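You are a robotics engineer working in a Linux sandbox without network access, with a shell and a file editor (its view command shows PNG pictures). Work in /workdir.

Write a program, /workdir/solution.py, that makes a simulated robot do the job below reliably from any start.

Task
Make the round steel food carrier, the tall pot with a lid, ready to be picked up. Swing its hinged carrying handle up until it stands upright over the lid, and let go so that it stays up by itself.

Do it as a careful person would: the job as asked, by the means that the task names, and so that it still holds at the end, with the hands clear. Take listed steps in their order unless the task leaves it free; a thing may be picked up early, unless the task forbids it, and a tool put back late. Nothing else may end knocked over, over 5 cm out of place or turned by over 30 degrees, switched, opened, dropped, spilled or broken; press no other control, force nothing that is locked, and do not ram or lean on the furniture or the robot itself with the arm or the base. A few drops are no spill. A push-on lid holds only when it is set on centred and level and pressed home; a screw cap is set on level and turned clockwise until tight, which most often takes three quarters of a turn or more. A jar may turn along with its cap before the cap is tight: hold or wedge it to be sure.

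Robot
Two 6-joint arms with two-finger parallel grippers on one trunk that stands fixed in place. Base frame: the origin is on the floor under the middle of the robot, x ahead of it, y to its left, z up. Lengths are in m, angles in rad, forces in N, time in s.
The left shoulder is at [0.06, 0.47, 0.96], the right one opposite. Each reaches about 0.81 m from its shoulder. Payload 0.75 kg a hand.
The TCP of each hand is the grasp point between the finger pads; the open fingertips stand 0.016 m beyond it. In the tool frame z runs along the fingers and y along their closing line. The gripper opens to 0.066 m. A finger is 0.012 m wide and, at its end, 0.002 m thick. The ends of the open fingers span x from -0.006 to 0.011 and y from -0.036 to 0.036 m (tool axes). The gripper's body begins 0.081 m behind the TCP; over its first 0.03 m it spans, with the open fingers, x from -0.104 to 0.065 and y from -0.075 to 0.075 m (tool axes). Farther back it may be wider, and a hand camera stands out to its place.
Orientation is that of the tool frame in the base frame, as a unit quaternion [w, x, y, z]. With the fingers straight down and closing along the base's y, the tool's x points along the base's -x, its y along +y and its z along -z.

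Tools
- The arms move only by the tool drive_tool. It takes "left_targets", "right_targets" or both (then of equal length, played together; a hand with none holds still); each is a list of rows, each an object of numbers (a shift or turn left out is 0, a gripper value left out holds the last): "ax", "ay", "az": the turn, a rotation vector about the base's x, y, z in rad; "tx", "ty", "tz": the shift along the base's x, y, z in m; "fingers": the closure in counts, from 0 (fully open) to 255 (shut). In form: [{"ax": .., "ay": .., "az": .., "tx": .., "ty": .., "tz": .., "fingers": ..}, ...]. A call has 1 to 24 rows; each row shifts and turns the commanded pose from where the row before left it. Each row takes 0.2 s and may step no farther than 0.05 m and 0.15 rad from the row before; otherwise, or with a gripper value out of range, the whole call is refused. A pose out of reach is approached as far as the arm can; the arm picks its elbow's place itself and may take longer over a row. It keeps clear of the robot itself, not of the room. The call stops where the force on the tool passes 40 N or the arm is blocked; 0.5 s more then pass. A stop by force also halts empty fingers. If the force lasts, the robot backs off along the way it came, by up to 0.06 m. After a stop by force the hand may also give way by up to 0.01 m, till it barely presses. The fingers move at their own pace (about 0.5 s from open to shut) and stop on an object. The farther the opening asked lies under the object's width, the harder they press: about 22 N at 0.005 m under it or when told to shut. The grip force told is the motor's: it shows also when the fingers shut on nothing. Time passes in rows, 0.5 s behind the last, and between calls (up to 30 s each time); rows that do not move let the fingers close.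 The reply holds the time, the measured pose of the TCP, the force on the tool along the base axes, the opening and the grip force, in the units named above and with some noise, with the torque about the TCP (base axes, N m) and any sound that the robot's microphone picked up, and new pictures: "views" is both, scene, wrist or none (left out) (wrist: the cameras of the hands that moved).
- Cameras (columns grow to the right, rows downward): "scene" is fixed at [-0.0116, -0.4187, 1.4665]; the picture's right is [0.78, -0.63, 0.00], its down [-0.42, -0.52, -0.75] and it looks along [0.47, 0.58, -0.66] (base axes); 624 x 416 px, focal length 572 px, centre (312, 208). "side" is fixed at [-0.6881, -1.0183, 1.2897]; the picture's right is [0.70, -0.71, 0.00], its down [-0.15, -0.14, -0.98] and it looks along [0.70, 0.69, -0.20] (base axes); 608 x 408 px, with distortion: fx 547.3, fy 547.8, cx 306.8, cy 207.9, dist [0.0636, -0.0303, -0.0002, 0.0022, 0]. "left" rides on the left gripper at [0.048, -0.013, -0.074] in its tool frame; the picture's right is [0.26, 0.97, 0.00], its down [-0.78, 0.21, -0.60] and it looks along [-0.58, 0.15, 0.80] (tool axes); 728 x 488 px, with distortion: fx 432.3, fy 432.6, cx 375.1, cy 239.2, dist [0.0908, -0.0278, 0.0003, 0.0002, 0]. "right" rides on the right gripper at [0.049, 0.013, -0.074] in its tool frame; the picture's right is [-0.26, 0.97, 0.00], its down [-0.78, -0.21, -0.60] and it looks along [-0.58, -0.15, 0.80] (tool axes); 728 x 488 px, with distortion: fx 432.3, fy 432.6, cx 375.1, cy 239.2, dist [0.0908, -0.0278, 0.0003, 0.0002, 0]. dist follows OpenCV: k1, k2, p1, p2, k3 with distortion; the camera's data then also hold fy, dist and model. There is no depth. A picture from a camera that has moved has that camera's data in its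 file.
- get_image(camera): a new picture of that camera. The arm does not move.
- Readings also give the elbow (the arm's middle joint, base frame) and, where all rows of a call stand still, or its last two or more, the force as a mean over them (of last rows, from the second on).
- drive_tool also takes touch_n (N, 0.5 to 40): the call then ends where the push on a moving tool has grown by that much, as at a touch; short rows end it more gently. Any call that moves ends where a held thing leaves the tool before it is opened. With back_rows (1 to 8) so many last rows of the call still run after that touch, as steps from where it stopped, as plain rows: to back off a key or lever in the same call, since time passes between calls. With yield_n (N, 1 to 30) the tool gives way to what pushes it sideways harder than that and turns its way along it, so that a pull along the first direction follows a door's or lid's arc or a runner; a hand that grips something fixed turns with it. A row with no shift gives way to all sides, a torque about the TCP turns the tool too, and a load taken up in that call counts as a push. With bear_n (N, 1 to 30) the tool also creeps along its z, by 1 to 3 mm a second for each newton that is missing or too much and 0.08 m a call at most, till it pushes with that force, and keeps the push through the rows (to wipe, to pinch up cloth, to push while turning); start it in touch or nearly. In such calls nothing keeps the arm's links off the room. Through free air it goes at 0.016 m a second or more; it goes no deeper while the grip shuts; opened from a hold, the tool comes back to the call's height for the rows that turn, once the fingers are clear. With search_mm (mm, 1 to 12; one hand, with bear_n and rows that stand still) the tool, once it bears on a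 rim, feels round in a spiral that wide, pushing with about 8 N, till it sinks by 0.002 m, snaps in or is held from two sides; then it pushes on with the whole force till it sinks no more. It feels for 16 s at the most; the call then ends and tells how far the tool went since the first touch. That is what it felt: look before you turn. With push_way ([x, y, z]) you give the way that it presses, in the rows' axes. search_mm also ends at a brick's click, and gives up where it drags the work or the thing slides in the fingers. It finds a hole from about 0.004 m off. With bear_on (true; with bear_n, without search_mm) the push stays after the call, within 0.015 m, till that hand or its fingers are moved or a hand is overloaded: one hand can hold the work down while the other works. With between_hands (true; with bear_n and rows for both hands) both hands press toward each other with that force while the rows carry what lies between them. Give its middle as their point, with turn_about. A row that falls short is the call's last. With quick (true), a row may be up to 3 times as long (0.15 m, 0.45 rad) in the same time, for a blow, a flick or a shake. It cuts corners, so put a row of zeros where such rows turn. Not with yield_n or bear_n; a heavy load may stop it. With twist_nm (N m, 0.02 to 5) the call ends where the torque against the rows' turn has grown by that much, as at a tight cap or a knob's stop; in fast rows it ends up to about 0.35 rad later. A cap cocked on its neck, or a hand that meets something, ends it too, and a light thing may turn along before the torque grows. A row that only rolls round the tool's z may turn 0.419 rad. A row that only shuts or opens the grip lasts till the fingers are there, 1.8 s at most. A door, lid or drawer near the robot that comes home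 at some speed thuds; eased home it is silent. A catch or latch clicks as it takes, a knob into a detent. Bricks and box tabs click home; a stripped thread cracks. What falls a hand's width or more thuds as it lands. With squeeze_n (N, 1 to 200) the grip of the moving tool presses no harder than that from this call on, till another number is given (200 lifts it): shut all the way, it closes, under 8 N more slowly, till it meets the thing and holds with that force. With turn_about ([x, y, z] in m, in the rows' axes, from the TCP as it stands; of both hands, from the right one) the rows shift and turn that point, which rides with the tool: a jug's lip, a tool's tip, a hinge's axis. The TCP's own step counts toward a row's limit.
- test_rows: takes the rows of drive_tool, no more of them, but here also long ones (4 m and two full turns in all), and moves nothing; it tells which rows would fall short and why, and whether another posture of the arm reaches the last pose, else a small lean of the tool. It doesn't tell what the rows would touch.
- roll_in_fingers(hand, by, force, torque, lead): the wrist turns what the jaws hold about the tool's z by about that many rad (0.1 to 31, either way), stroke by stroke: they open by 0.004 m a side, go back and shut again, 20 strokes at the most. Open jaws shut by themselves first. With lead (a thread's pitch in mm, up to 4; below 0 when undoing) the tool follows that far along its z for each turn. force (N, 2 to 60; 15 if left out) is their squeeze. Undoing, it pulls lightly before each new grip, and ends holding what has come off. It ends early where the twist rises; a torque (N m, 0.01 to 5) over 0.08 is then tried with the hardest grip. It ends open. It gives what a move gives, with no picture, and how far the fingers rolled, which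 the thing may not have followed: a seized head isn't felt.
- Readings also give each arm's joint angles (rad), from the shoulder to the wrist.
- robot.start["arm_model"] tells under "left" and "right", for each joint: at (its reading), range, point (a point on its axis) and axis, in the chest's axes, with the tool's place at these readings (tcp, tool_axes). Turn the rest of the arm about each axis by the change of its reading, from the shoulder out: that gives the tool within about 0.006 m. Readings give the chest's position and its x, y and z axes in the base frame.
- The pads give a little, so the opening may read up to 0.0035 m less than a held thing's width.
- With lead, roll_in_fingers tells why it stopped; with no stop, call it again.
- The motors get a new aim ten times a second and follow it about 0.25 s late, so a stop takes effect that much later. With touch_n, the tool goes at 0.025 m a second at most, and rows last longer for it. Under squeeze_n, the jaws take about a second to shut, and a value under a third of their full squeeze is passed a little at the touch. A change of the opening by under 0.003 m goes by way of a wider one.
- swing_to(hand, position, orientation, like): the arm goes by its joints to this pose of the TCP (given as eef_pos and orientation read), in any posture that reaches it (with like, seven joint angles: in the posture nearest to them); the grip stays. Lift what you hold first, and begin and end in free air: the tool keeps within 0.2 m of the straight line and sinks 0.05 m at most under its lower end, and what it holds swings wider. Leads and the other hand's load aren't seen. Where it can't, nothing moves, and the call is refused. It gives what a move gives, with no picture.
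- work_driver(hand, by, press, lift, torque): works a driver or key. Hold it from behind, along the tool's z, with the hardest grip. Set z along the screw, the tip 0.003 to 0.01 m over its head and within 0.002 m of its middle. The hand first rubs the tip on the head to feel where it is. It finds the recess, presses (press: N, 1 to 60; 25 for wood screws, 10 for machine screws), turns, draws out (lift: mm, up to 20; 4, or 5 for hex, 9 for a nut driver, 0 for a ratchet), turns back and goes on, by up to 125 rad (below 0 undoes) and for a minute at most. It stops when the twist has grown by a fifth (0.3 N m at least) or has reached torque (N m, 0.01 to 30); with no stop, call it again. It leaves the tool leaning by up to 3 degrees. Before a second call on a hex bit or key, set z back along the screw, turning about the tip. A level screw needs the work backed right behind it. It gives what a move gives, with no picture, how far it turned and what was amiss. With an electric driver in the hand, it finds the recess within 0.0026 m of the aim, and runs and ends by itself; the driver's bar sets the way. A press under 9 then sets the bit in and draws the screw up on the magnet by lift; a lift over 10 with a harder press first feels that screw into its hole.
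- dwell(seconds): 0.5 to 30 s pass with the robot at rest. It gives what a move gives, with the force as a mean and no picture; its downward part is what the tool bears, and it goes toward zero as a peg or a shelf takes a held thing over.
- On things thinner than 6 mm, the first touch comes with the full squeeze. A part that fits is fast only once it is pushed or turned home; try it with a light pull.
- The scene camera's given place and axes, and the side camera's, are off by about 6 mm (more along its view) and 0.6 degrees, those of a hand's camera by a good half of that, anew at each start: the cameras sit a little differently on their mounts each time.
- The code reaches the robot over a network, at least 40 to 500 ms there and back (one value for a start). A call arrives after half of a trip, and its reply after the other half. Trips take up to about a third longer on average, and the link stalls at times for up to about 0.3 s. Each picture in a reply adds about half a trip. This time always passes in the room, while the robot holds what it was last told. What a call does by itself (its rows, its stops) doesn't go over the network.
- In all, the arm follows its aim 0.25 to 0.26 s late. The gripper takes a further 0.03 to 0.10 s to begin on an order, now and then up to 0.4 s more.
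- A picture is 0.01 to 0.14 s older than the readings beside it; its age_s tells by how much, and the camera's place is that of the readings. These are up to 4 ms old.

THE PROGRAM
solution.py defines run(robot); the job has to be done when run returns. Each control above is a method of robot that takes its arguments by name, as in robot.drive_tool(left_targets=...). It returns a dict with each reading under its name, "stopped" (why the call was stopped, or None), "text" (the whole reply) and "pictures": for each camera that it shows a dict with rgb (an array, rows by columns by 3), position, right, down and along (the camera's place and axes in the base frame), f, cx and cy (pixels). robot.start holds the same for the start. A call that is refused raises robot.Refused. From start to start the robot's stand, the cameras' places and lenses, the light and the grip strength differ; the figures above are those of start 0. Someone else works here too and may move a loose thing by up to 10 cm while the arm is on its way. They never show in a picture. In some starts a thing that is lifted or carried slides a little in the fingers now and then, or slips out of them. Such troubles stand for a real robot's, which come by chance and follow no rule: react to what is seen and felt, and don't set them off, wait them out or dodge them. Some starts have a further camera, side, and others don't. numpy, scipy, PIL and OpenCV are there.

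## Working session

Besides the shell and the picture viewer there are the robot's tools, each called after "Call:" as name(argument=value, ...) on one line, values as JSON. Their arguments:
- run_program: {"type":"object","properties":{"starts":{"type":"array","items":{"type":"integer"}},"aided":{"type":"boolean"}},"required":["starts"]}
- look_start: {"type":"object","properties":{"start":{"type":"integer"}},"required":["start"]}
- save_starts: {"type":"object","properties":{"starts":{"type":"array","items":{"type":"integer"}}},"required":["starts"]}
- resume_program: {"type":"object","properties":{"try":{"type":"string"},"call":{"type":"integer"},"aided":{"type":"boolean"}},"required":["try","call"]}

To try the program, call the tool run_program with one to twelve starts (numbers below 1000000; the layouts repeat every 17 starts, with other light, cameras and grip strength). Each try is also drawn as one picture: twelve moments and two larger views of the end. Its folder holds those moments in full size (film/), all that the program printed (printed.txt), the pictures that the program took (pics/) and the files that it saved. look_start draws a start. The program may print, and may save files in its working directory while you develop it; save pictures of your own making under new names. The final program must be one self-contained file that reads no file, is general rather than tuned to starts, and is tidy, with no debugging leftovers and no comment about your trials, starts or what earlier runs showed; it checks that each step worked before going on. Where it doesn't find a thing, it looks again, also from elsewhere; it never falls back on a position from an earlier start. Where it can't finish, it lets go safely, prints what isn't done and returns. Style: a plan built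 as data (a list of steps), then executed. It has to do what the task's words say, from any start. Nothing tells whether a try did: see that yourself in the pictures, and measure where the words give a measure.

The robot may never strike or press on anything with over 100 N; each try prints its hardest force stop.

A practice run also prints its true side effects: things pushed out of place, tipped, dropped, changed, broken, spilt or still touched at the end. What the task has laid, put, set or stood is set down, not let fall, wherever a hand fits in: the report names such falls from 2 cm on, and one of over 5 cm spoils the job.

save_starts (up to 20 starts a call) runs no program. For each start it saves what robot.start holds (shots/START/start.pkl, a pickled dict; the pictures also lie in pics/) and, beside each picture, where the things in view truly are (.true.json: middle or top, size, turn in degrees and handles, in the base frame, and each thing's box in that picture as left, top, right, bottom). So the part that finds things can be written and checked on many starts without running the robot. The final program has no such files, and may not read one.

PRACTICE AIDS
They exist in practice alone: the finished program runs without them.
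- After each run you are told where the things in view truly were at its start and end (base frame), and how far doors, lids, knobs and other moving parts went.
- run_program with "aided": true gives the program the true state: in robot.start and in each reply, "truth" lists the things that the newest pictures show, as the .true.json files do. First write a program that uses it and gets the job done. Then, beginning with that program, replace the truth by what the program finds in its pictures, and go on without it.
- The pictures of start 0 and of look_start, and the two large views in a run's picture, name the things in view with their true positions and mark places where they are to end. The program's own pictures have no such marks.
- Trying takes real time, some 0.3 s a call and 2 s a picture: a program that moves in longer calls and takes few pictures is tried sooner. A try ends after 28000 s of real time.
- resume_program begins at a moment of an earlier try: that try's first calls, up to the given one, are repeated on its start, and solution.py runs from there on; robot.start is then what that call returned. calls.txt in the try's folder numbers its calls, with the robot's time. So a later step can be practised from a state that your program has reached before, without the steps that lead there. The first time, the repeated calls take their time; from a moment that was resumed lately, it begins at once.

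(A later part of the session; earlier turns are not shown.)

View /workdir/view/m_scene.jpg

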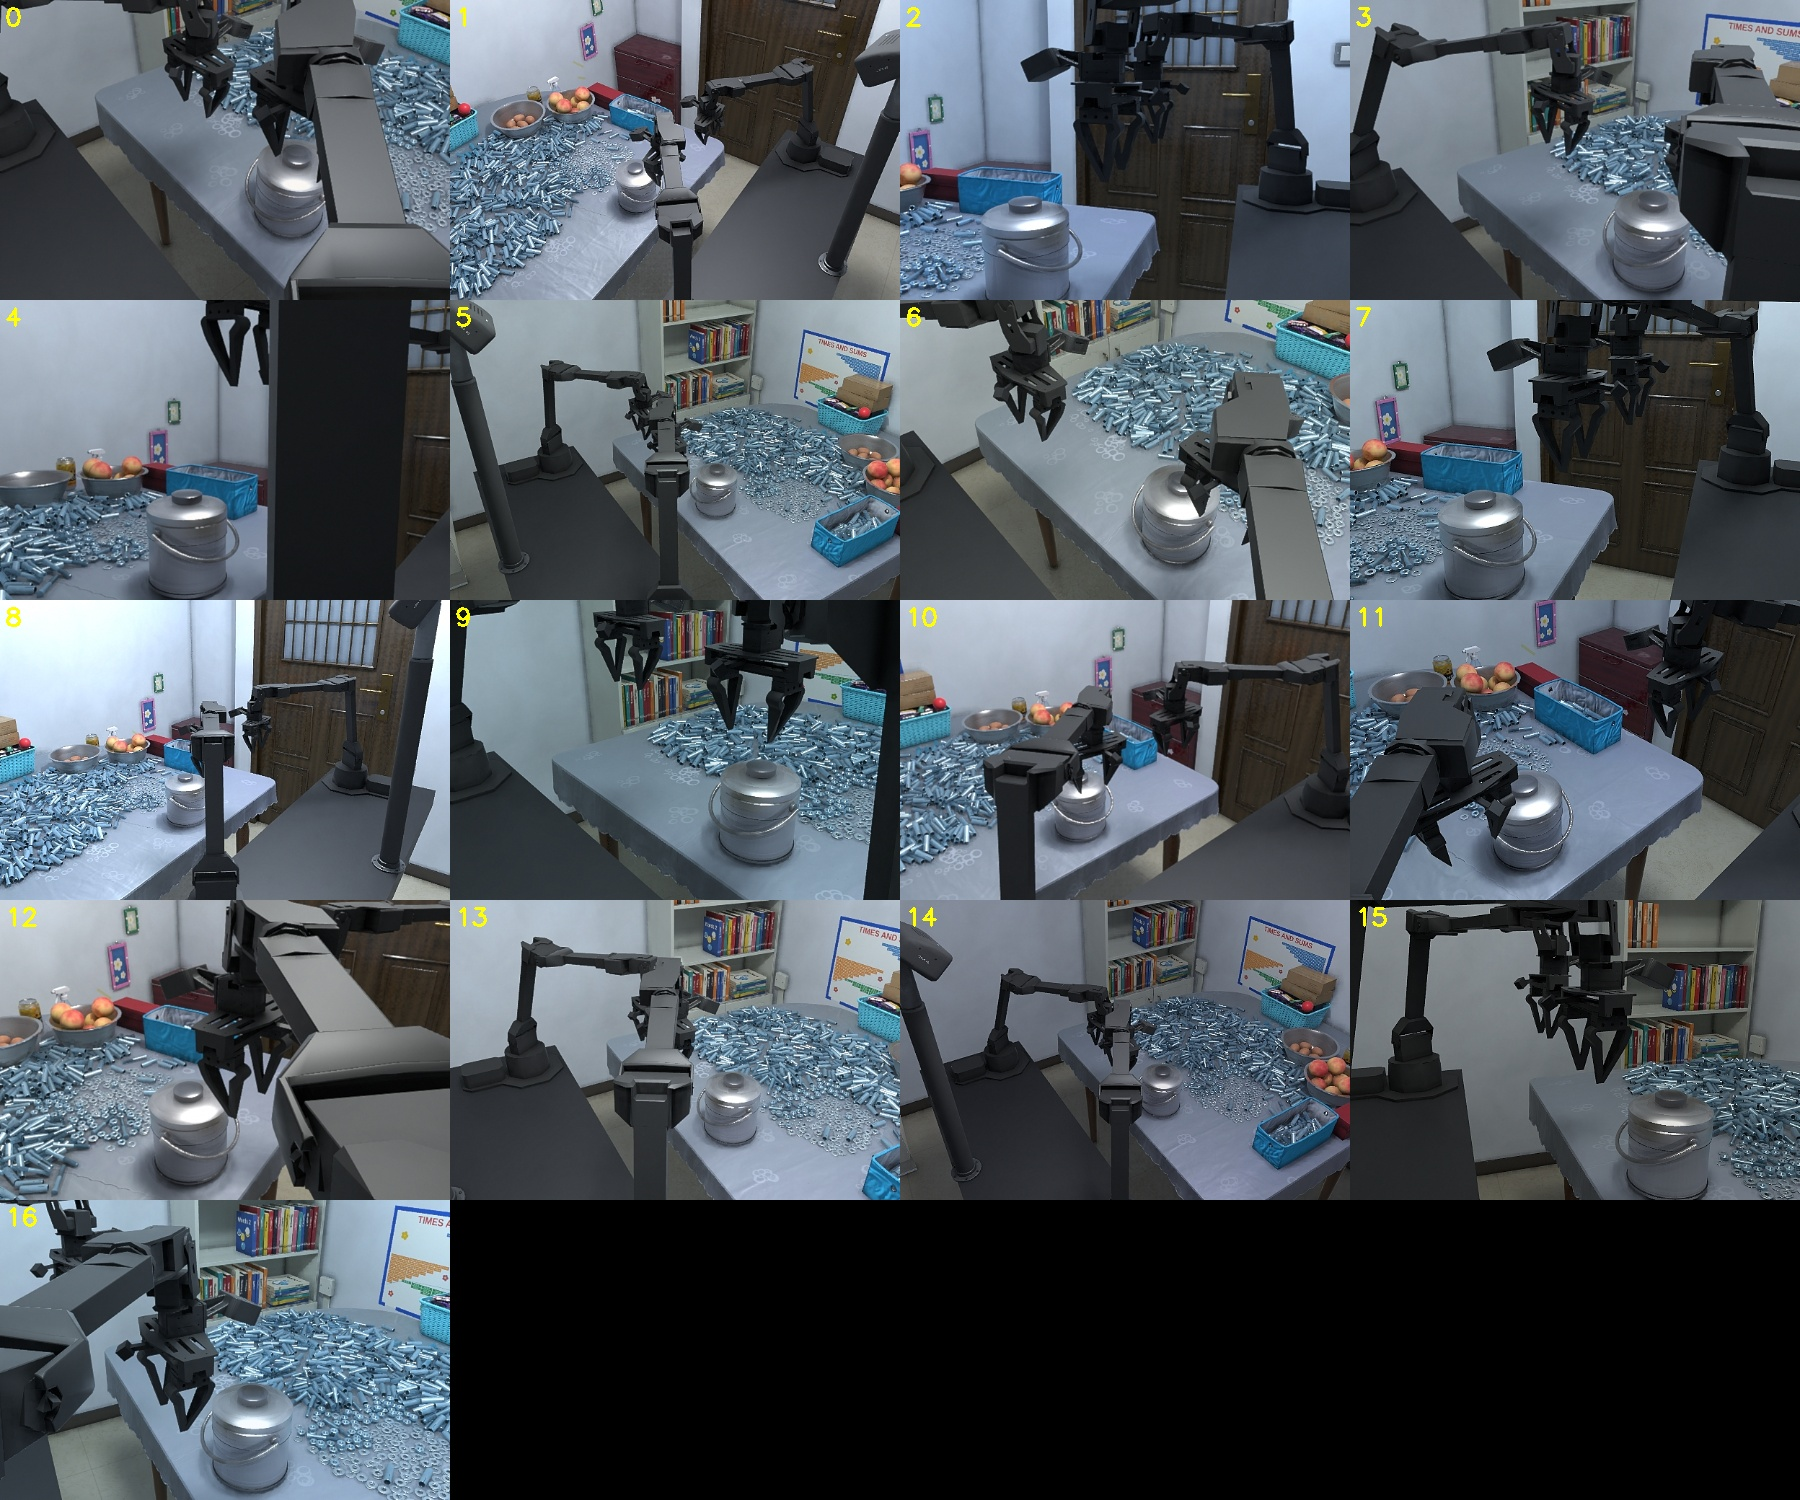

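View /workdir/view/m_right.jpg

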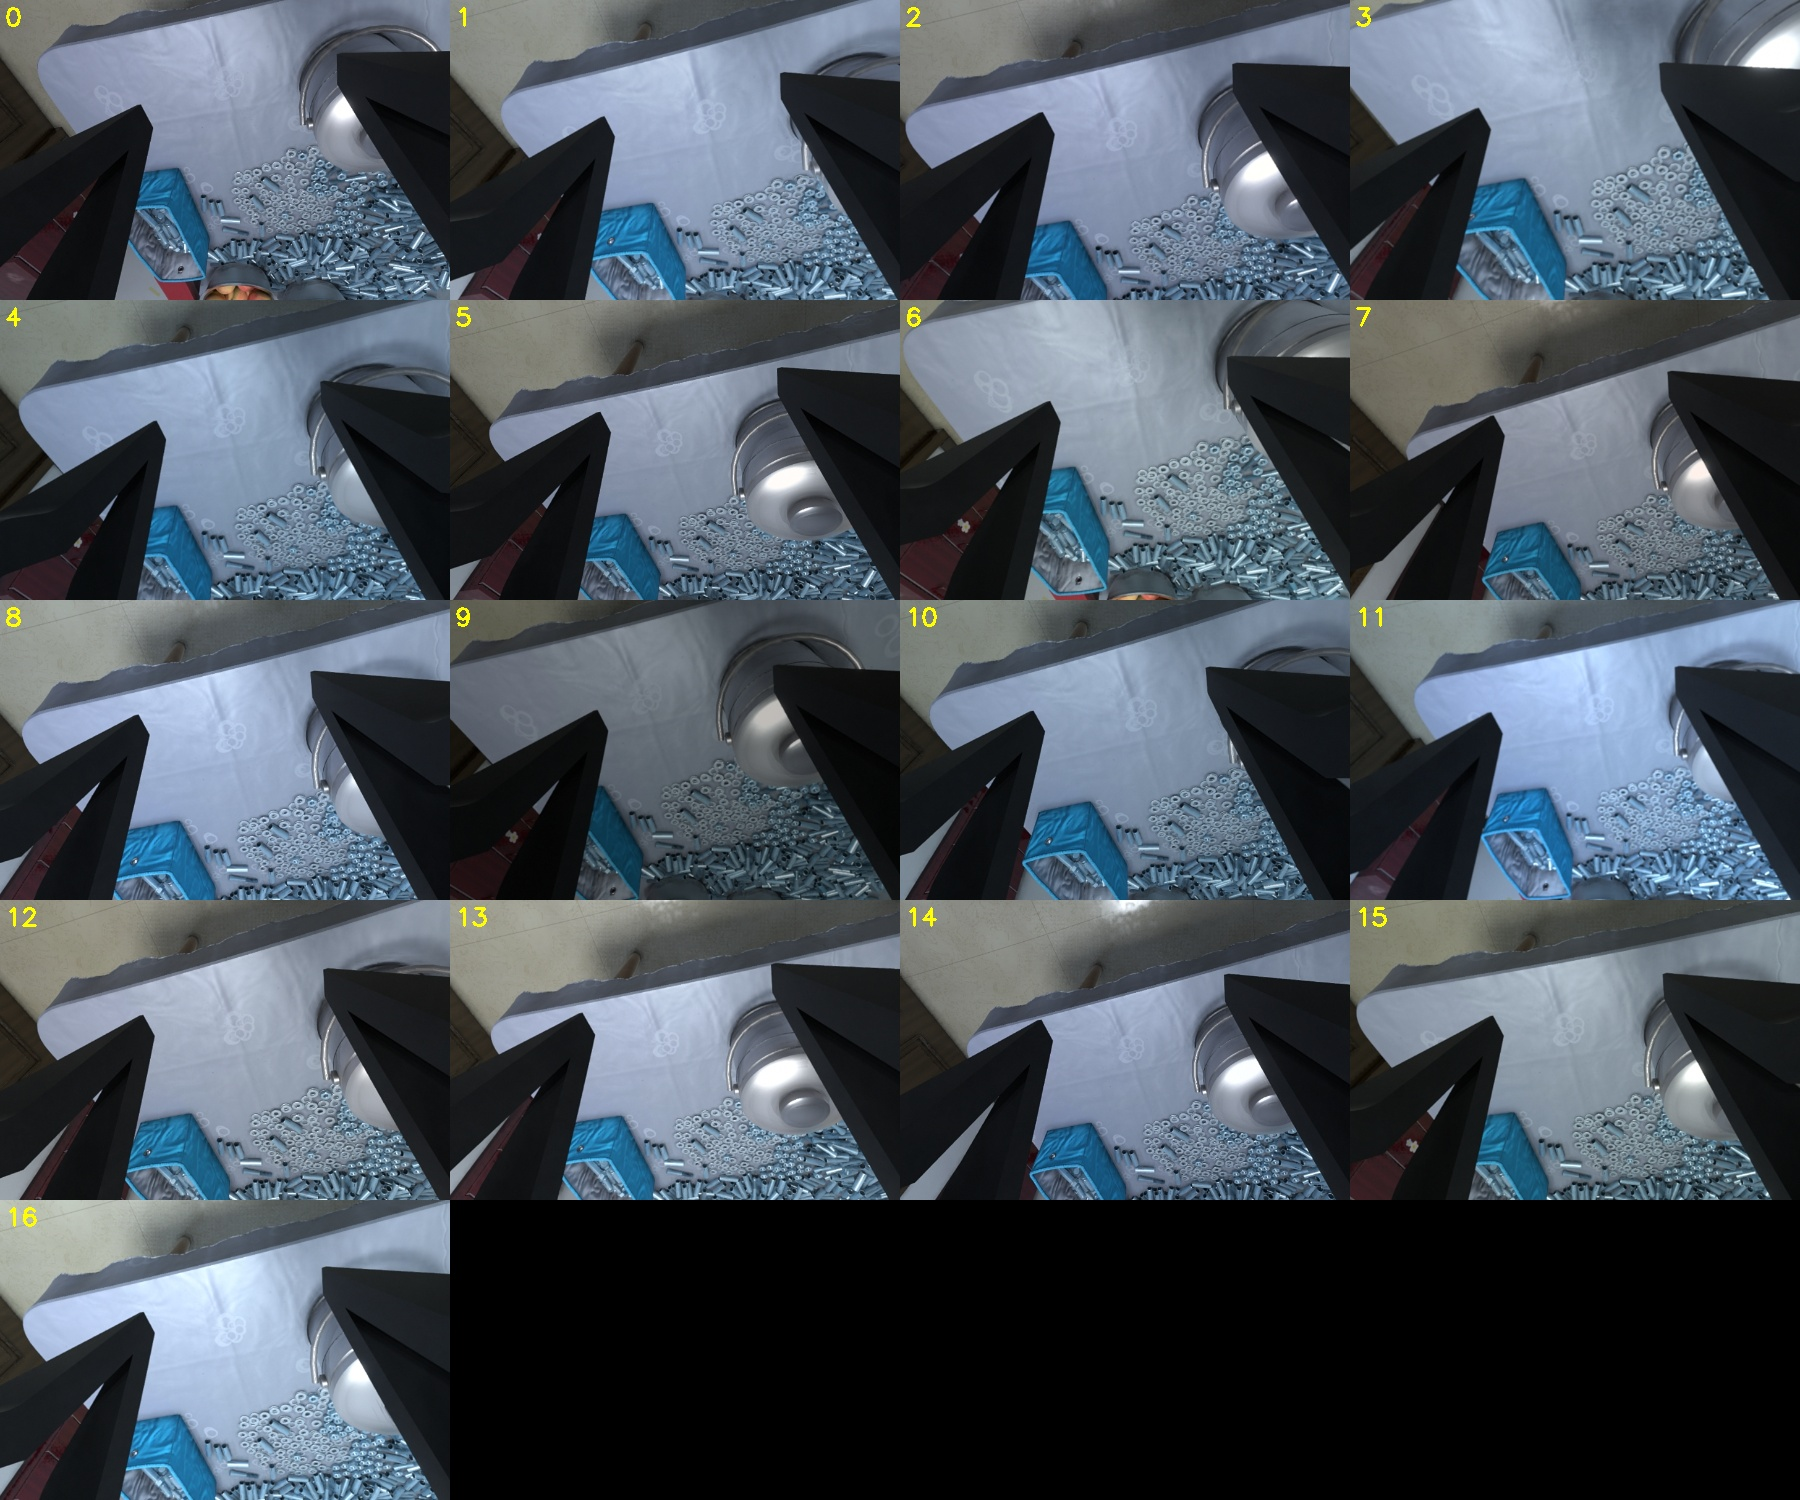

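```bash
cd /workdir; python3 -c "
import pickle,cv2,numpy as np,json
ims=[]
for i in [2,4,7,15,16,9]:
    s=pickle.load(open(f'shots/{i}/start.pkl','rb'))
    j=json.load(open(f'shots/{i}/pics/000_scene.true.json'))
    b=np.array([t['box'] for t in j['things'] if 'carrier' in t['name']])
    cx=(b[:,0].min()+b[:,2].max())//2; cy=(b[:,1].min()+b[:,3].max())//2
    im=cv2.copyMakeBorder(s['pictures']['scene']['rgb'][:,:,::-1],100,100,100,100,0)
    ims.append(cv2.resize(im[cy+15:cy+185,cx+15:cx+185],(600,600),interpolation=cv2.INTER_CUBIC))
cv2.imwrite('view/z.png',np.vstack([np.hstack(ims[:3]),np.hstack(ims[3:])]))
"
```

```text
(no output)
```

View /workdir/view/z.png

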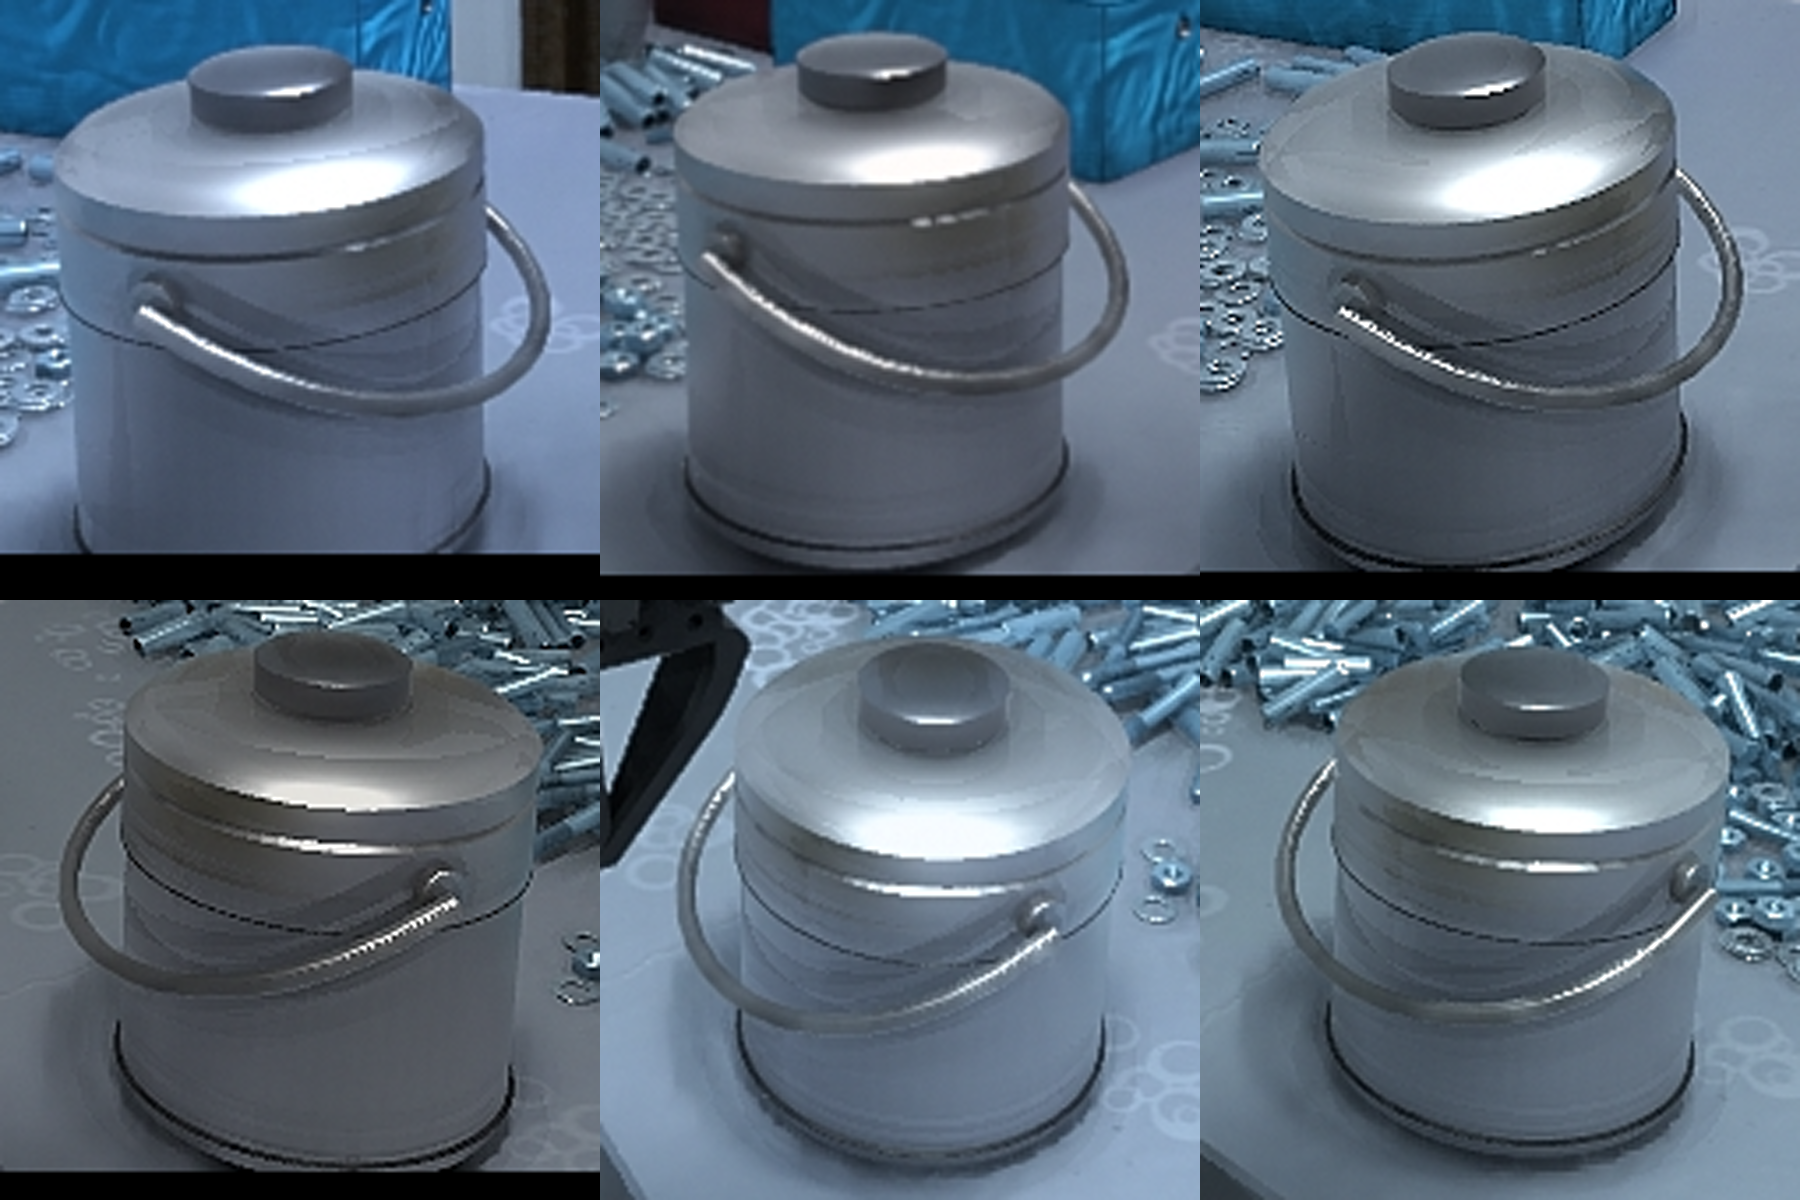

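```bash
cd /workdir; mkdir -p dev; cat > dev/kin.py <<'E'
import numpy as np, pickle
from scipy.spatial.transform import Rotation as Rot
from scipy.optimize import least_squares
s=pickle.load(open('/workdir/shots/0/start.pkl','rb'))
def fk(m,q,chest=np.array([0,0,.96])):
    R=np.eye(3);t=np.zeros(3);pts=[]
    for p,a,q0,qi in zip(m['point'],m['axis'],m['at'],q):
        a=np.array(a);p=np.array(p)
        pts.append(R@p+t+chest)
        if not a.any(): continue
        Ri=Rot.from_rotvec(a/np.linalg.norm(a)*(qi-q0)).as_matrix()
        t=t+R@(p-Ri@p);R=R@Ri
    return R@np.array(m['tcp'])+t+chest,R@np.array(m['tool_axes']).T,pts
idx=[0,1,3,4,5,6]
def ik(m,p,R,q0):
    rg=np.array(m['range'])[idx]
    def full(x):
        q=np.zeros(7);q[idx]=x;return q
    def f(x):
        pp,RR,_=fk(m,full(x));return np.r_[pp-p,0.2*Rot.from_matrix(RR@R.T).as_rotvec()]
    r=least_squares(f,np.clip(np.array(q0)[idx],rg[:,0]+1e-3,rg[:,1]-1e-3),bounds=(rg[:,0],rg[:,1]))
    return full(r.x),np.linalg.norm(r.fun)
def tool(a,b,sg,flip=1):
    a,b=np.radians([a,b])
    z=np.array([np.cos(b)*np.cos(a),sg*np.sin(b),-np.cos(b)*np.sin(a)])
    x=flip*np.array([-np.sin(b)*np.cos(a),sg*np.cos(b),np.sin(b)*np.sin(a)])
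    return np.c_[x,np.cross(z,x),z]
if __name__=='__main__':
    np.set_printoptions(precision=2,suppress=True,linewidth=150)
    m=s['arm_model']['right']
    _,_,pts=fk(m,m['at']);print(np.linalg.norm(np.diff(pts,axis=0),axis=1))
    for flip in (1,-1):
      for pot in [(.53,0),(.48,-.05),(.56,0.0),(.43,-.1)]:
        q=m['at'];print(pot,flip)
        for th,a,b,back in [(114,30,30,.15),(114,30,30,0),(90,35,30,0),(60,45,30,0),(30,55,35,0),(0,65,35,0),(0,65,35,.08)]:
            R=tool(a,b,1,flip);t=np.radians(th)
            p=np.array([pot[0]-.1*np.sin(t),pot[1],.869+.1*np.cos(t)])-back*R[:,2]
            q,e=ik(m,p,R,q);print('  ',th,q,round(e,4),fk(m,q)[2][5])
E
python3 dev/kin.py
```

```text
[0.05 0.   0.31 0.2  0.1  0.1 ]
(0.53, 0) 1
   114 [ 1.2   0.31  0.    2.23  0.95 -0.68  1.32] 0.0 [ 0.18 -0.17  0.98]
   114 [ 1.02  0.72  0.    1.72  0.81 -0.54  1.31] 0.0 [ 0.29 -0.1   0.91]
   90 [ 1.02  0.6   0.    1.74  1.06 -0.4   1.09] 0.0 [ 0.29 -0.1   0.97]
   60 [ 0.96  0.5   0.    1.61  2.14 -0.25  0.05] 0.0 [ 0.32 -0.1   1.04]
   30 [ 0.86  0.51  0.    1.41  3.05 -0.38 -0.82] 0.0112 [ 0.38 -0.11  1.09]
   0 [ 0.81  0.66  0.    1.06  3.05 -0.68 -0.77] 0.0406 [ 0.42 -0.09  1.11]
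   0 [ 0.8   0.43  0.    1.26  3.05 -0.72 -0.79] 0.0434 [ 0.39 -0.13  1.17]
(0.48, -0.05) 1
   114 [ 1.31  0.18  0.    2.47  0.98 -0.79  1.4 ] 0.0 [ 0.13 -0.22  0.98]
   114 [ 1.06  0.59  0.    2.03  0.71 -0.68  1.49] 0.0 [ 0.24 -0.15  0.91]
   90 [ 1.06  0.44  0.    2.04  0.87 -0.51  1.34] 0.0 [ 0.24 -0.15  0.97]
   60 [ 0.99  0.31  0.    1.93  1.62 -0.24  0.6 ] 0.0 [ 0.27 -0.15  1.04]
   30 [0.84 0.3  0.   1.75 0.15 0.26 2.08] 0.0 [ 0.34 -0.16  1.09]
   0 [0.72 0.43 0.   1.45 0.38 0.59 1.9 ] 0.0 [ 0.41 -0.16  1.12]
   0 [0.68 0.21 0.   1.57 0.37 0.69 1.9 ] 0.0 [ 0.38 -0.21  1.18]
(0.56, 0.0) 1
   114 [ 1.11  0.33  0.    2.19  0.86 -0.63  1.34] 0.0 [ 0.21 -0.17  0.98]
   114 [ 0.96  0.76  0.    1.64  0.78 -0.48  1.3 ] 0.0 [ 0.32 -0.1   0.91]
   90 [ 0.96  0.63  0.    1.66  1.06 -0.35  1.05] 0.0 [ 0.32 -0.1   0.97]
   60 [ 0.9   0.55  0.    1.52  2.35 -0.24 -0.19] 0.0 [ 0.35 -0.1   1.04]
   30 [ 0.82  0.58  0.    1.29  3.05 -0.42 -0.85] 0.0168 [ 0.4  -0.1   1.09]
   0 [ 0.78  0.76  0.    0.88  3.05 -0.76 -0.8 ] 0.0457 [ 0.45 -0.08  1.11]
   0 [ 0.77  0.51  0.    1.12  3.05 -0.78 -0.82] 0.0484 [ 0.42 -0.12  1.17]
(0.43, -0.1) 1
   114 [ 1.49  0.06  0.    2.68  1.11 -0.9   1.45] 0.0 [ 0.08 -0.27  0.98]
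   114 [ 1.13  0.49  0.    2.29  0.68 -0.83  1.61] 0.0 [ 0.19 -0.2   0.91]
   90 [ 1.13  0.31  0.    2.31  0.81 -0.63  1.47] 0.0 [ 0.19 -0.2   0.97]
   60 [ 1.03  0.13  0.    2.21  1.3  -0.28  0.97] 0.0 [ 0.22 -0.2   1.04]
   30 [0.85 0.1  0.   2.05 0.18 0.16 2.05] 0.0 [ 0.29 -0.21  1.09]
   0 [0.7  0.21 0.   1.78 0.48 0.48 1.79] 0.0 [ 0.36 -0.21  1.12]
   0 [ 0.65 -0.01  0.    1.87  0.43  0.63  1.82] 0.0 [ 0.33 -0.26  1.18]
(0.53, 0) -1
   114 [ 1.2   0.31  0.    2.23 -2.19  0.68  1.32] 0.0 [ 0.18 -0.17  0.98]
   114 [ 1.02  0.72  0.    1.72 -2.32  0.54  1.31] 0.0 [ 0.29 -0.1   0.91]
   90 [ 1.02  0.6   0.    1.74 -2.08  0.4   1.09] 0.0 [ 0.29 -0.1   0.97]
   60 [ 0.96  0.5   0.    1.61 -1.01  0.26  0.05] 0.0 [ 0.32 -0.1   1.04]
   30 [ 0.83  0.52  0.    1.4   0.11  0.39 -1.02] 0.0 [ 0.39 -0.11  1.09]
   0 [ 0.73  0.69  0.    0.99  0.29  0.76 -1.12] 0.0 [ 0.46 -0.11  1.12]
   0 [ 0.69  0.46  0.    1.2   0.31  0.8  -1.16] 0.0 [ 0.43 -0.16  1.18]
(0.48, -0.05) -1
   114 [ 1.31  0.18  0.    2.47 -2.16  0.79  1.4 ] 0.0 [ 0.13 -0.22  0.98]
   114 [ 1.06  0.59  0.    2.03 -2.43  0.68  1.48] 0.0 [ 0.24 -0.15  0.91]
   90 [ 1.06  0.44  0.    2.04 -2.26  0.51  1.33] 0.0 [ 0.24 -0.15  0.97]
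   60 [ 0.99  0.31  0.    1.93 -1.52  0.24  0.6 ] 0.0 [ 0.27 -0.15  1.04]
   30 [ 0.84  0.3   0.    1.75 -3.   -0.26  2.09] 0.0 [ 0.34 -0.16  1.09]
   0 [ 0.72  0.43  0.    1.45 -2.76 -0.59  1.9 ] 0.0 [ 0.41 -0.16  1.12]
   0 [ 0.68  0.21  0.    1.57 -2.77 -0.69  1.9 ] 0.0 [ 0.38 -0.21  1.18]
(0.56, 0.0) -1
   114 [ 1.11  0.33  0.    2.19 -2.27  0.63  1.34] 0.0 [ 0.21 -0.17  0.98]
   114 [ 0.96  0.76  0.    1.64 -2.36  0.48  1.29] 0.0 [ 0.32 -0.1   0.91]
   90 [ 0.96  0.63  0.    1.66 -2.08  0.35  1.05] 0.0 [ 0.32 -0.1   0.97]
   60 [ 0.9   0.55  0.    1.52 -0.8   0.24 -0.19] 0.0 [ 0.35 -0.1   1.04]
   30 [ 0.78  0.59  0.    1.28  0.17  0.45 -1.1 ] 0.0 [ 0.42 -0.11  1.09]
   0 [ 0.69  0.81  0.    0.78  0.29  0.87 -1.13] 0.0 [ 0.49 -0.11  1.12]
   0 [ 0.66  0.55  0.    1.04  0.32  0.87 -1.18] 0.0 [ 0.46 -0.16  1.18]
(0.43, -0.1) -1
   114 [ 1.49  0.06  0.    2.68 -2.03  0.9   1.45] 0.0 [ 0.08 -0.27  0.98]
   114 [ 1.13  0.49  0.    2.29 -2.46  0.83  1.61] 0.0 [ 0.19 -0.2   0.91]
   90 [ 1.13  0.31  0.    2.3  -2.33  0.63  1.47] 0.0 [ 0.19 -0.2   0.97]
   60 [ 1.03  0.13  0.    2.21 -1.84  0.28  0.96] 0.0 [ 0.22 -0.2   1.04]
   30 [ 0.85  0.1   0.    2.04 -2.97 -0.17  2.06] 0.0 [ 0.29 -0.21  1.09]
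   0 [ 0.7   0.21  0.    1.78 -2.67 -0.49  1.79] 0.0 [ 0.36 -0.21  1.12]
   0 [ 0.65 -0.01  0.    1.86 -2.72 -0.63  1.83] 0.0 [ 0.33 -0.26  1.18]
```

```bash
cd /workdir; cat > dev/scan.py <<'E'
from kin import *
np.set_printoptions(precision=2,suppress=True,linewidth=170)
m=s['arm_model']['right']
for pot in [(.53,0),(.48,-.05),(.53,-.05),(.56,0.0),(.43,-.1),(.43,0)]:
  print(pot)
  for a0,a1,b in [(30,30,0),(30,45,0),(30,30,10),(30,45,10),(30,45,15),(30,35,20),(30,60,15),(25,25,30),(35,35,45)]:
    q=m['at'];Q=[];E=[]
    for th in np.linspace(114,0,9):
        a=a1+(a0-a1)*th/114
        R=tool(a,b,1,1);t=np.radians(th)
        p=np.array([pot[0]-.1*np.sin(t),pot[1],.869+.1*np.cos(t)])
        q,e=ik(m,p,R,q if Q else [1,.6,0,1.7,1,-.5,1]);Q.append(q);E.append(e)
    Q=np.array(Q);print('  ',a0,a1,b,'err',round(max(E),3),'elbow',Q[:,3].min().round(2),'q6',abs(Q[:,5]).min().round(2),'q5',Q[[0,-1],4],'q7',Q[[0,-1],6])
E
cd dev; python3 scan.py
```

```text
(0.53, 0)
   30 30 0 err 0.0 elbow 0.92 q6 0.96 q5 [1.82 2.08] q7 [ 0.43 -0.14]
   30 45 0 err 0.0 elbow 0.61 q6 0.96 q5 [1.82 2.47] q7 [ 0.43 -0.49]
   30 30 10 err 0.0 elbow 1.14 q6 0.74 q5 [1.6  2.03] q7 [ 0.63 -0.05]
   30 45 10 err 0.0 elbow 0.92 q6 0.75 q5 [1.6  2.53] q7 [ 0.63 -0.47]
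   30 45 15 err 0.0 elbow 1.03 q6 0.64 q5 [1.45 2.57] q7 [ 0.76 -0.5 ]
   30 35 20 err 0.0 elbow 1.25 q6 0.51 q5 [1.27 2.21] q7 [ 0.92 -0.19]
   30 60 15 err 0.0 elbow 0.69 q6 0.62 q5 [1.45 2.93] q7 [ 0.76 -0.75]
   25 25 30 err 0.0 elbow 1.44 q6 0.29 q5 [0.76 1.32] q7 [1.33 0.6 ]
   35 35 45 err 0.004 elbow 1.46 q6 0.12 q5 [ 0.02 -1.08] q7 [2.02 3.05]
(0.48, -0.05)
   30 30 0 err 0.0 elbow 1.4 q6 0.93 q5 [1.72 1.95] q7 [0.67 0.12]
   30 45 0 err 0.0 elbow 1.23 q6 0.96 q5 [1.72 2.36] q7 [ 0.67 -0.26]
   30 30 10 err 0.0 elbow 1.55 q6 0.7 q5 [1.47 1.84] q7 [0.88 0.22]
   30 45 10 err 0.0 elbow 1.4 q6 0.73 q5 [1.47 2.39] q7 [ 0.88 -0.27]
   30 45 15 err 0.0 elbow 1.47 q6 0.6 q5 [1.31 2.42] q7 [ 1.01 -0.3 ]
   30 35 20 err 0.0 elbow 1.63 q6 0.45 q5 [1.12 1.92] q7 [1.16 0.14]
   30 60 15 err 0.0 elbow 1.27 q6 0.59 q5 [1.31 2.88] q7 [ 1.01 -0.67]
   25 25 30 err 0.0 elbow 1.79 q6 0.36 q5 [0.69 0.94] q7 [1.48 1.01]
   35 35 45 err 0.0 elbow 1.8 q6 0.22 q5 [ 0.05 -0.65] q7 [2.01 2.61]
(0.53, -0.05)
   30 30 0 err 0.0 elbow 1.24 q6 0.89 q5 [1.7  1.99] q7 [ 0.59 -0.01]
   30 45 0 err 0.0 elbow 1.03 q6 0.9 q5 [1.7  2.42] q7 [ 0.59 -0.4 ]
   30 30 10 err 0.0 elbow 1.4 q6 0.65 q5 [1.43 1.92] q7 [0.81 0.08]
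   30 45 10 err 0.0 elbow 1.21 q6 0.67 q5 [1.43 2.49] q7 [ 0.81 -0.43]
   30 45 15 err 0.0 elbow 1.29 q6 0.56 q5 [1.26 2.54] q7 [ 0.96 -0.48]
   30 35 20 err 0.0 elbow 1.47 q6 0.41 q5 [1.06 2.09] q7 [ 1.12 -0.08]
   30 60 15 err 0.0 elbow 1.04 q6 0.53 q5 [1.26 2.95] q7 [ 0.96 -0.79]
   25 25 30 err 0.0 elbow 1.64 q6 0.27 q5 [0.58 0.92] q7 [1.49 0.98]
   35 35 45 err 0.0 elbow 1.62 q6 0.22 q5 [-0.11 -1.12] q7 [2.09 3.05]
(0.56, 0.0)
   30 30 0 err 0.0 elbow 0.75 q6 0.93 q5 [1.83 2.14] q7 [ 0.37 -0.25]
   30 45 0 err 0.003 elbow 0.2 q6 0.93 q5 [1.83 2.52] q7 [ 0.37 -0.65]
   30 30 10 err 0.0 elbow 1.01 q6 0.73 q5 [1.61 2.11] q7 [ 0.57 -0.16]
   30 45 10 err 0.0 elbow 0.73 q6 0.72 q5 [1.61 2.59] q7 [ 0.57 -0.58]
   30 45 15 err 0.0 elbow 0.86 q6 0.61 q5 [1.46 2.64] q7 [ 0.7 -0.6]
   30 35 20 err 0.0 elbow 1.12 q6 0.49 q5 [1.27 2.32] q7 [ 0.87 -0.34]
   30 60 15 err 0.001 elbow 0.2 q6 0.58 q5 [1.46 2.97] q7 [ 0.7  -0.84]
   25 25 30 err 0.0 elbow 1.33 q6 0.24 q5 [0.72 1.47] q7 [1.32 0.43]
   35 35 45 err 0.012 elbow 1.37 q6 0.14 q5 [-0.09 -1.09] q7 [2.09 3.05]
(0.43, -0.1)
   30 30 0 err 0.0 elbow 1.75 q6 0.92 q5 [1.67 1.86] q7 [0.87 0.3 ]
   30 45 0 err 0.0 elbow 1.61 q6 0.91 q5 [1.67 2.28] q7 [ 0.87 -0.1 ]
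   30 30 10 err 0.0 elbow 1.87 q6 0.71 q5 [1.4  1.71] q7 [1.08 0.41]
   30 45 10 err 0.0 elbow 1.74 q6 0.67 q5 [1.4  2.28] q7 [ 1.08 -0.11]
   30 45 15 err 0.0 elbow 1.8 q6 0.55 q5 [1.24 2.28] q7 [ 1.2  -0.12]
   30 35 20 err 0.0 elbow 1.94 q6 0.44 q5 [1.06 1.69] q7 [1.34 0.41]
   30 60 15 err 0.0 elbow 1.64 q6 0.58 q5 [1.24 2.84] q7 [ 1.2 -0.6]
   25 25 30 err 0.0 elbow 2.09 q6 0.45 q5 [0.68 0.78] q7 [1.59 1.2 ]
   35 35 45 err 0.0 elbow 2.09 q6 0.31 q5 [ 0.08 -0.47] q7 [2.   2.42]
(0.43, 0)
   30 30 0 err 0.0 elbow 1.27 q6 1.07 q5 [1.86 2.  ] q7 [0.59 0.11]
   30 45 0 err 0.0 elbow 1.11 q6 1.08 q5 [1.86 2.36] q7 [ 0.59 -0.2 ]
   30 30 10 err 0.0 elbow 1.45 q6 0.84 q5 [1.65 1.91] q7 [0.77 0.21]
   30 45 10 err 0.0 elbow 1.31 q6 0.86 q5 [1.65 2.36] q7 [ 0.77 -0.17]
   30 45 15 err 0.0 elbow 1.39 q6 0.74 q5 [1.52 2.37] q7 [ 0.88 -0.17]
   30 35 20 err 0.0 elbow 1.56 q6 0.59 q5 [1.36 1.95] q7 [1.01 0.18]
   30 60 15 err 0.0 elbow 1.21 q6 0.73 q5 [1.52 2.8 ] q7 [ 0.88 -0.51]
   25 25 30 err 0.0 elbow 1.74 q6 0.47 q5 [0.95 1.22] q7 [1.33 0.8 ]
   35 35 45 err 0.0 elbow 1.78 q6 0.17 q5 [0.34 0.14] q7 [1.85 1.9 ]
```

```bash
cd /workdir; cat > solution.py <<'E'
import numpy as np, pickle
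from scipy.spatial.transform import Rotation as Rot
np.set_printoptions(precision=4,suppress=True,linewidth=170)
def tool(a,b,sg):
    a,b=np.radians([a,b])
    z=np.array([np.cos(b)*np.cos(a),sg*np.sin(b),-np.cos(b)*np.sin(a)])
    x=np.array([-np.sin(b)*np.cos(a),sg*np.cos(b),np.sin(b)*np.sin(a)])
    return np.c_[x,np.cross(z,x),z]
def q2R(q): return Rot.from_quat([q[1],q[2],q[3],q[0]]).as_matrix()
def R2q(R):
    q=Rot.from_matrix(R).as_quat();return [float(q[3]),float(q[0]),float(q[1]),float(q[2])]
def run(robot):
    st={'r':robot.start};log=[]
    def truth(r):
        t=r.get('truth');
        if isinstance(t,dict): t=t.get('things',t)
        return {x['name']:x for x in (t or []) if 'carrier' in x['name']}
    def note(tag,r,h):
        st['r']=r
        print(tag,r.get('stopped'),'t',r['time_s'],r[h+'_eef_pos'],'F',r[h+'_force'],'gap',r[h+'_finger_gap'],r[h+'_grasp_force'],r[h+'_joint angles'])
        T=truth(r)
        if T: print('    ',{k:(v['centre'],v.get('now'),v.get('yaw'),v.get('tilt')) for k,v in T.items()})
        if r.get('pictures'): log.append((tag,h,r))
    def pose(h): return np.array(st['r'][h+'_eef_pos']),q2R(st['r'][h+'_orientation'])
    def go(tag,h,p,R,fingers=None,step=.03,views='none',**kw):
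        p0,R0=pose(h);w=Rot.from_matrix(R@R0.T).as_rotvec();d=p-p0
        n=int(max(1,np.ceil(np.linalg.norm(d)/step),np.ceil(np.linalg.norm(w)/.13)))
        row=dict(zip(['tx','ty','tz','ax','ay','az'],map(float,np.r_[d,w]/n)))
        if fingers is not None: row['fingers']=fingers
        r=robot.drive_tool(**{h+'_targets':[row]*n},views=views,**kw);note(tag,r,h)
        p1,R1=pose(h);print('     err',p1-p,np.degrees(Rot.from_matrix(R1@R.T).as_rotvec()))
    T=truth(robot.start);piv=np.array(T['food carrier handle']['pivot'])
    h,o,sg=('right','left',1) if piv[1]<=0.01 else ('left','right',-1)
    p,R=pose(o);go('aside',o,np.array([.3,sg*.33,1.12]),R)
    R=tool(50,15,sg);p=piv+np.array([-.17,-sg*.06,.19])
    like=[1.2,.3,0,2.0,1.9,-.7,.4]
    if h=='left': like=[1.2,.3,0,2.0,1.9,-.7,.4]
    r=robot.swing_to(hand=h,position=p.tolist(),orientation=R2q(R),like=like);note('swing',r,h);print(r['text'])
    go('look0',h,p,R,views='both')
    piv=np.array(truth(st['r'])['food carrier handle']['pivot'])
    def apex(th): t=np.radians(th);return piv+.1*np.array([-np.sin(t),0,np.cos(t)])
    R=tool(30,15,sg)
    for back in (.12,.07,.04):
        go(f'pre{back}',h,apex(114)-back*R[:,2],R)
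        go(f'pre{back}',h,apex(114)-back*R[:,2],R,views='both')
    go('pre',h,apex(114)-.022*R[:,2],R,fingers=110,step=.005,views='both')
    go('at',h,apex(114)-.007*R[:,2],R,step=.005,views='both')
    r=robot.drive_tool(**{h+'_targets':[{'fingers':255}]},squeeze_n=10,views='both');note('shut',r,h);print(r['text'])
    prev=(apex(114)-.007*R[:,2],R)
    for seg in ([110,105,100,95,90],[85,80,75,70,65,60],[55,50,45,40,35,30],[25,20,15,10,5,0]):
        rows=[]
        for th in seg:
            R=tool(45-15*th/114,15,sg);p=apex(th)-.007*R[:,2]
            rows.append(dict(zip(['tx','ty','tz','ax','ay','az'],map(float,np.r_[p-prev[0],Rot.from_matrix(R@prev[1].T).as_rotvec()]))));prev=(p,R)
        r=robot.drive_tool(**{h+'_targets':rows},views='both');note(f'arc{th}',r,h);print('    err',pose(h)[0]-p)
    r=robot.drive_tool(**{h+'_targets':[{'fingers':60}]},views='both');note('open',r,h)
    p,R=pose(h)
    go('back',h,p-.05*R[:,2],R,views='both')
    go('back',h,p-.13*R[:,2],R,fingers=0,views='both')
    pickle.dump(log,open('log.pkl','wb'))
E
```

```text
(no output)
```

Call:
run_program(starts=[2], aided=true)

```text
start 2: the program ran to its end; ended at 31 s after 19 calls; force stops 0; side effects: none; picture: runs/002_start2/film.png
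truly, at the start (base frame, m): food carrier handle middle [0.471, 0.0, 0.843], turned to 114.0 degrees (shut 114.0, open 0.0); food carrier lid middle [0.53, 0.0, 0.907], turned -90.0 degrees; steel food carrier middle [0.53, 0.0, 0.818], turned -90.0 degrees
truly, at the end (base frame, m): food carrier handle middle [0.476, 0.003, 0.843], turned to 114.0 degrees (shut 114.0, open 0.0); food carrier lid middle [0.536, 0.007, 0.907], turned -86.0 degrees; steel food carrier middle [0.536, 0.007, 0.818], turned -86.0 degrees; washer middle [0.677, -0.02, 0.755], turned -67.0 degrees; washer middle [0.676, -0.018, 0.753], turned -34.0 degrees; washer middle [0.679, -0.054, 0.755], turned -87.0 degrees; washer middle [0.678, -0.052, 0.753], turned -49.0 degrees; washer middle [0.672, 0.027, 0.751], turned -62.0 degrees; washer middle [0.678, -0.1, 0.755], turned -54.0 degrees; hex nut middle [0.696, -0.021, 0.762], turned -65.0 degrees; washer middle [0.676, -0.098, 0.753], turned -67.0 degrees; hex nut middle [0.686, -0.078, 0.756], turned -35.0 degrees; washer middle [0.688, -0.04, 0.751], turned -52.0 degrees; hex nut middle [0.693, -0.002, 0.754], turned -66.0 degrees; hex nut middle [0.69, 0.038, 0.754], turned -53.0 degrees; hex nut middle [0.7, -0.022, 0.754], turned -52.0 degrees
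truly, parts that move: food carrier handle turns from 114 (shut) to 0 (open) degrees: 114 at the start, 7.7 to 114 on the way, 114 at the end
0.4258, -0.0056, 0.8485] F [3.6, 7.3, -9.4] gap 0.0055 10.1 [1.114, 0.691, 0.0, 1.588, 1.646, -0.663, 0.579]
     {'food carrier handle': ([0.465, -0.001, 0.856], 101.3, None, None), 'steel food carrier': ([0.528, 0.0, 0.818], None, -89.0, 0), 'food carrier lid': ([0.528, 0.0, 0.907], None, -89.0, 0)}
    err [ 0.0015 -0.0038 -0.0242]
arc60 None t 22.2 [0.4358, -0.0026, 0.8961] F [-3.3, -2.5, -7.8] gap 0.005 9.3 [1.08, 0.604, 0.0, 1.513, 1.955, -0.641, 0.234]
     {'food carrier handle': ([0.472, 0.003, 0.887], 74.2, None, None), 'food carrier lid': ([0.535, 0.005, 0.907], None, -88.0, 0), 'steel food carrier': ([0.535, 0.005, 0.818], None, -88.0, 0)}
    err [-0.0022 -0.0008 -0.027 ]
arc30 None t 24.1 [0.4744, 0.0003, 0.9453] F [-6.3, -10.0, -5.1] gap 0.0046 9.2 [0.998, 0.593, 0.0, 1.321, 2.281, -0.667, -0.162]
     {'food carrier handle': ([0.498, 0.006, 0.918], 40.8, None, None), 'food carrier lid': ([0.54, 0.008, 0.907], None, -87.0, 0), 'steel food carrier': ([0.54, 0.008, 0.818], None, -87.0, 0)}
    err [-0.0005  0.0021 -0.0147]
arc0 None t 26.1 [0.5246, 0.0015, 0.9692] F [-17.1, -20.0, -3.5] gap 0.005 9.2 [0.908, 0.691, 0.0, 1.038, 2.562, -0.763, -0.492]
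     {'food carrier handle': ([0.527, 0.006, 0.933], 7.7, None, None), 'food carrier lid': ([0.536, 0.007, 0.907], None, -86.0, 0), 'steel food carrier': ([0.536, 0.007, 0.818], None, -86.0, 0)}
    err [-0.0006  0.0033 -0.0046]
open None t 27.7 [0.525, 0.0015, 0.9692] F [0.1, 0.3, -0.1] gap 0.0503 0.1 [0.906, 0.693, 0.0, 1.035, 2.564, -0.763, -0.492]
     {'food carrier handle': ([0.511, 0.005, 0.929], 22.6, None, None), 'food carrier lid': ([0.536, 0.007, 0.907], None, -86.0, 0), 'steel food carrier': ([0.536, 0.007, 0.818], None, -86.0, 0)}
back None t 28.9 [0.4981, -0.0099, 0.9854] F [15.2, 19.1, -0.1] gap 0.0503 0.1 [0.934, 0.588, 0.0, 1.154, 2.557, -0.787, -0.464]
     {'food carrier handle': ([0.507, 0.005, 0.927], 26.0, None, None), 'food carrier lid': ([0.536, 0.007, 0.907], None, -86.0, 0), 'steel food carrier': ([0.536, 0.007, 0.818], None, -86.0, 0)}
     err [ 0.0072  0.0015 -0.018 ] [-0.6514  1.2084 -0.2856]
back None t 30.4 [0.4377, -0.0299, 1.0642] F [11.8, 17.9, 3.7] gap 0.0654 0.0 [1.016, 0.347, 0.0, 1.293, 2.531, -0.895, -0.431]
     {'food carrier handle': ([0.476, 0.003, 0.843], 114.0, None, None), 'food carrier lid': ([0.536, 0.007, 0.907], None, -86.0, 0), 'steel food carrier': ([0.536, 0.007, 0.818], None, -86.0, 0)}
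     err [0.0013 0.0022 0.006 ] [-0.0995 -0.1783 -0.1506]
```

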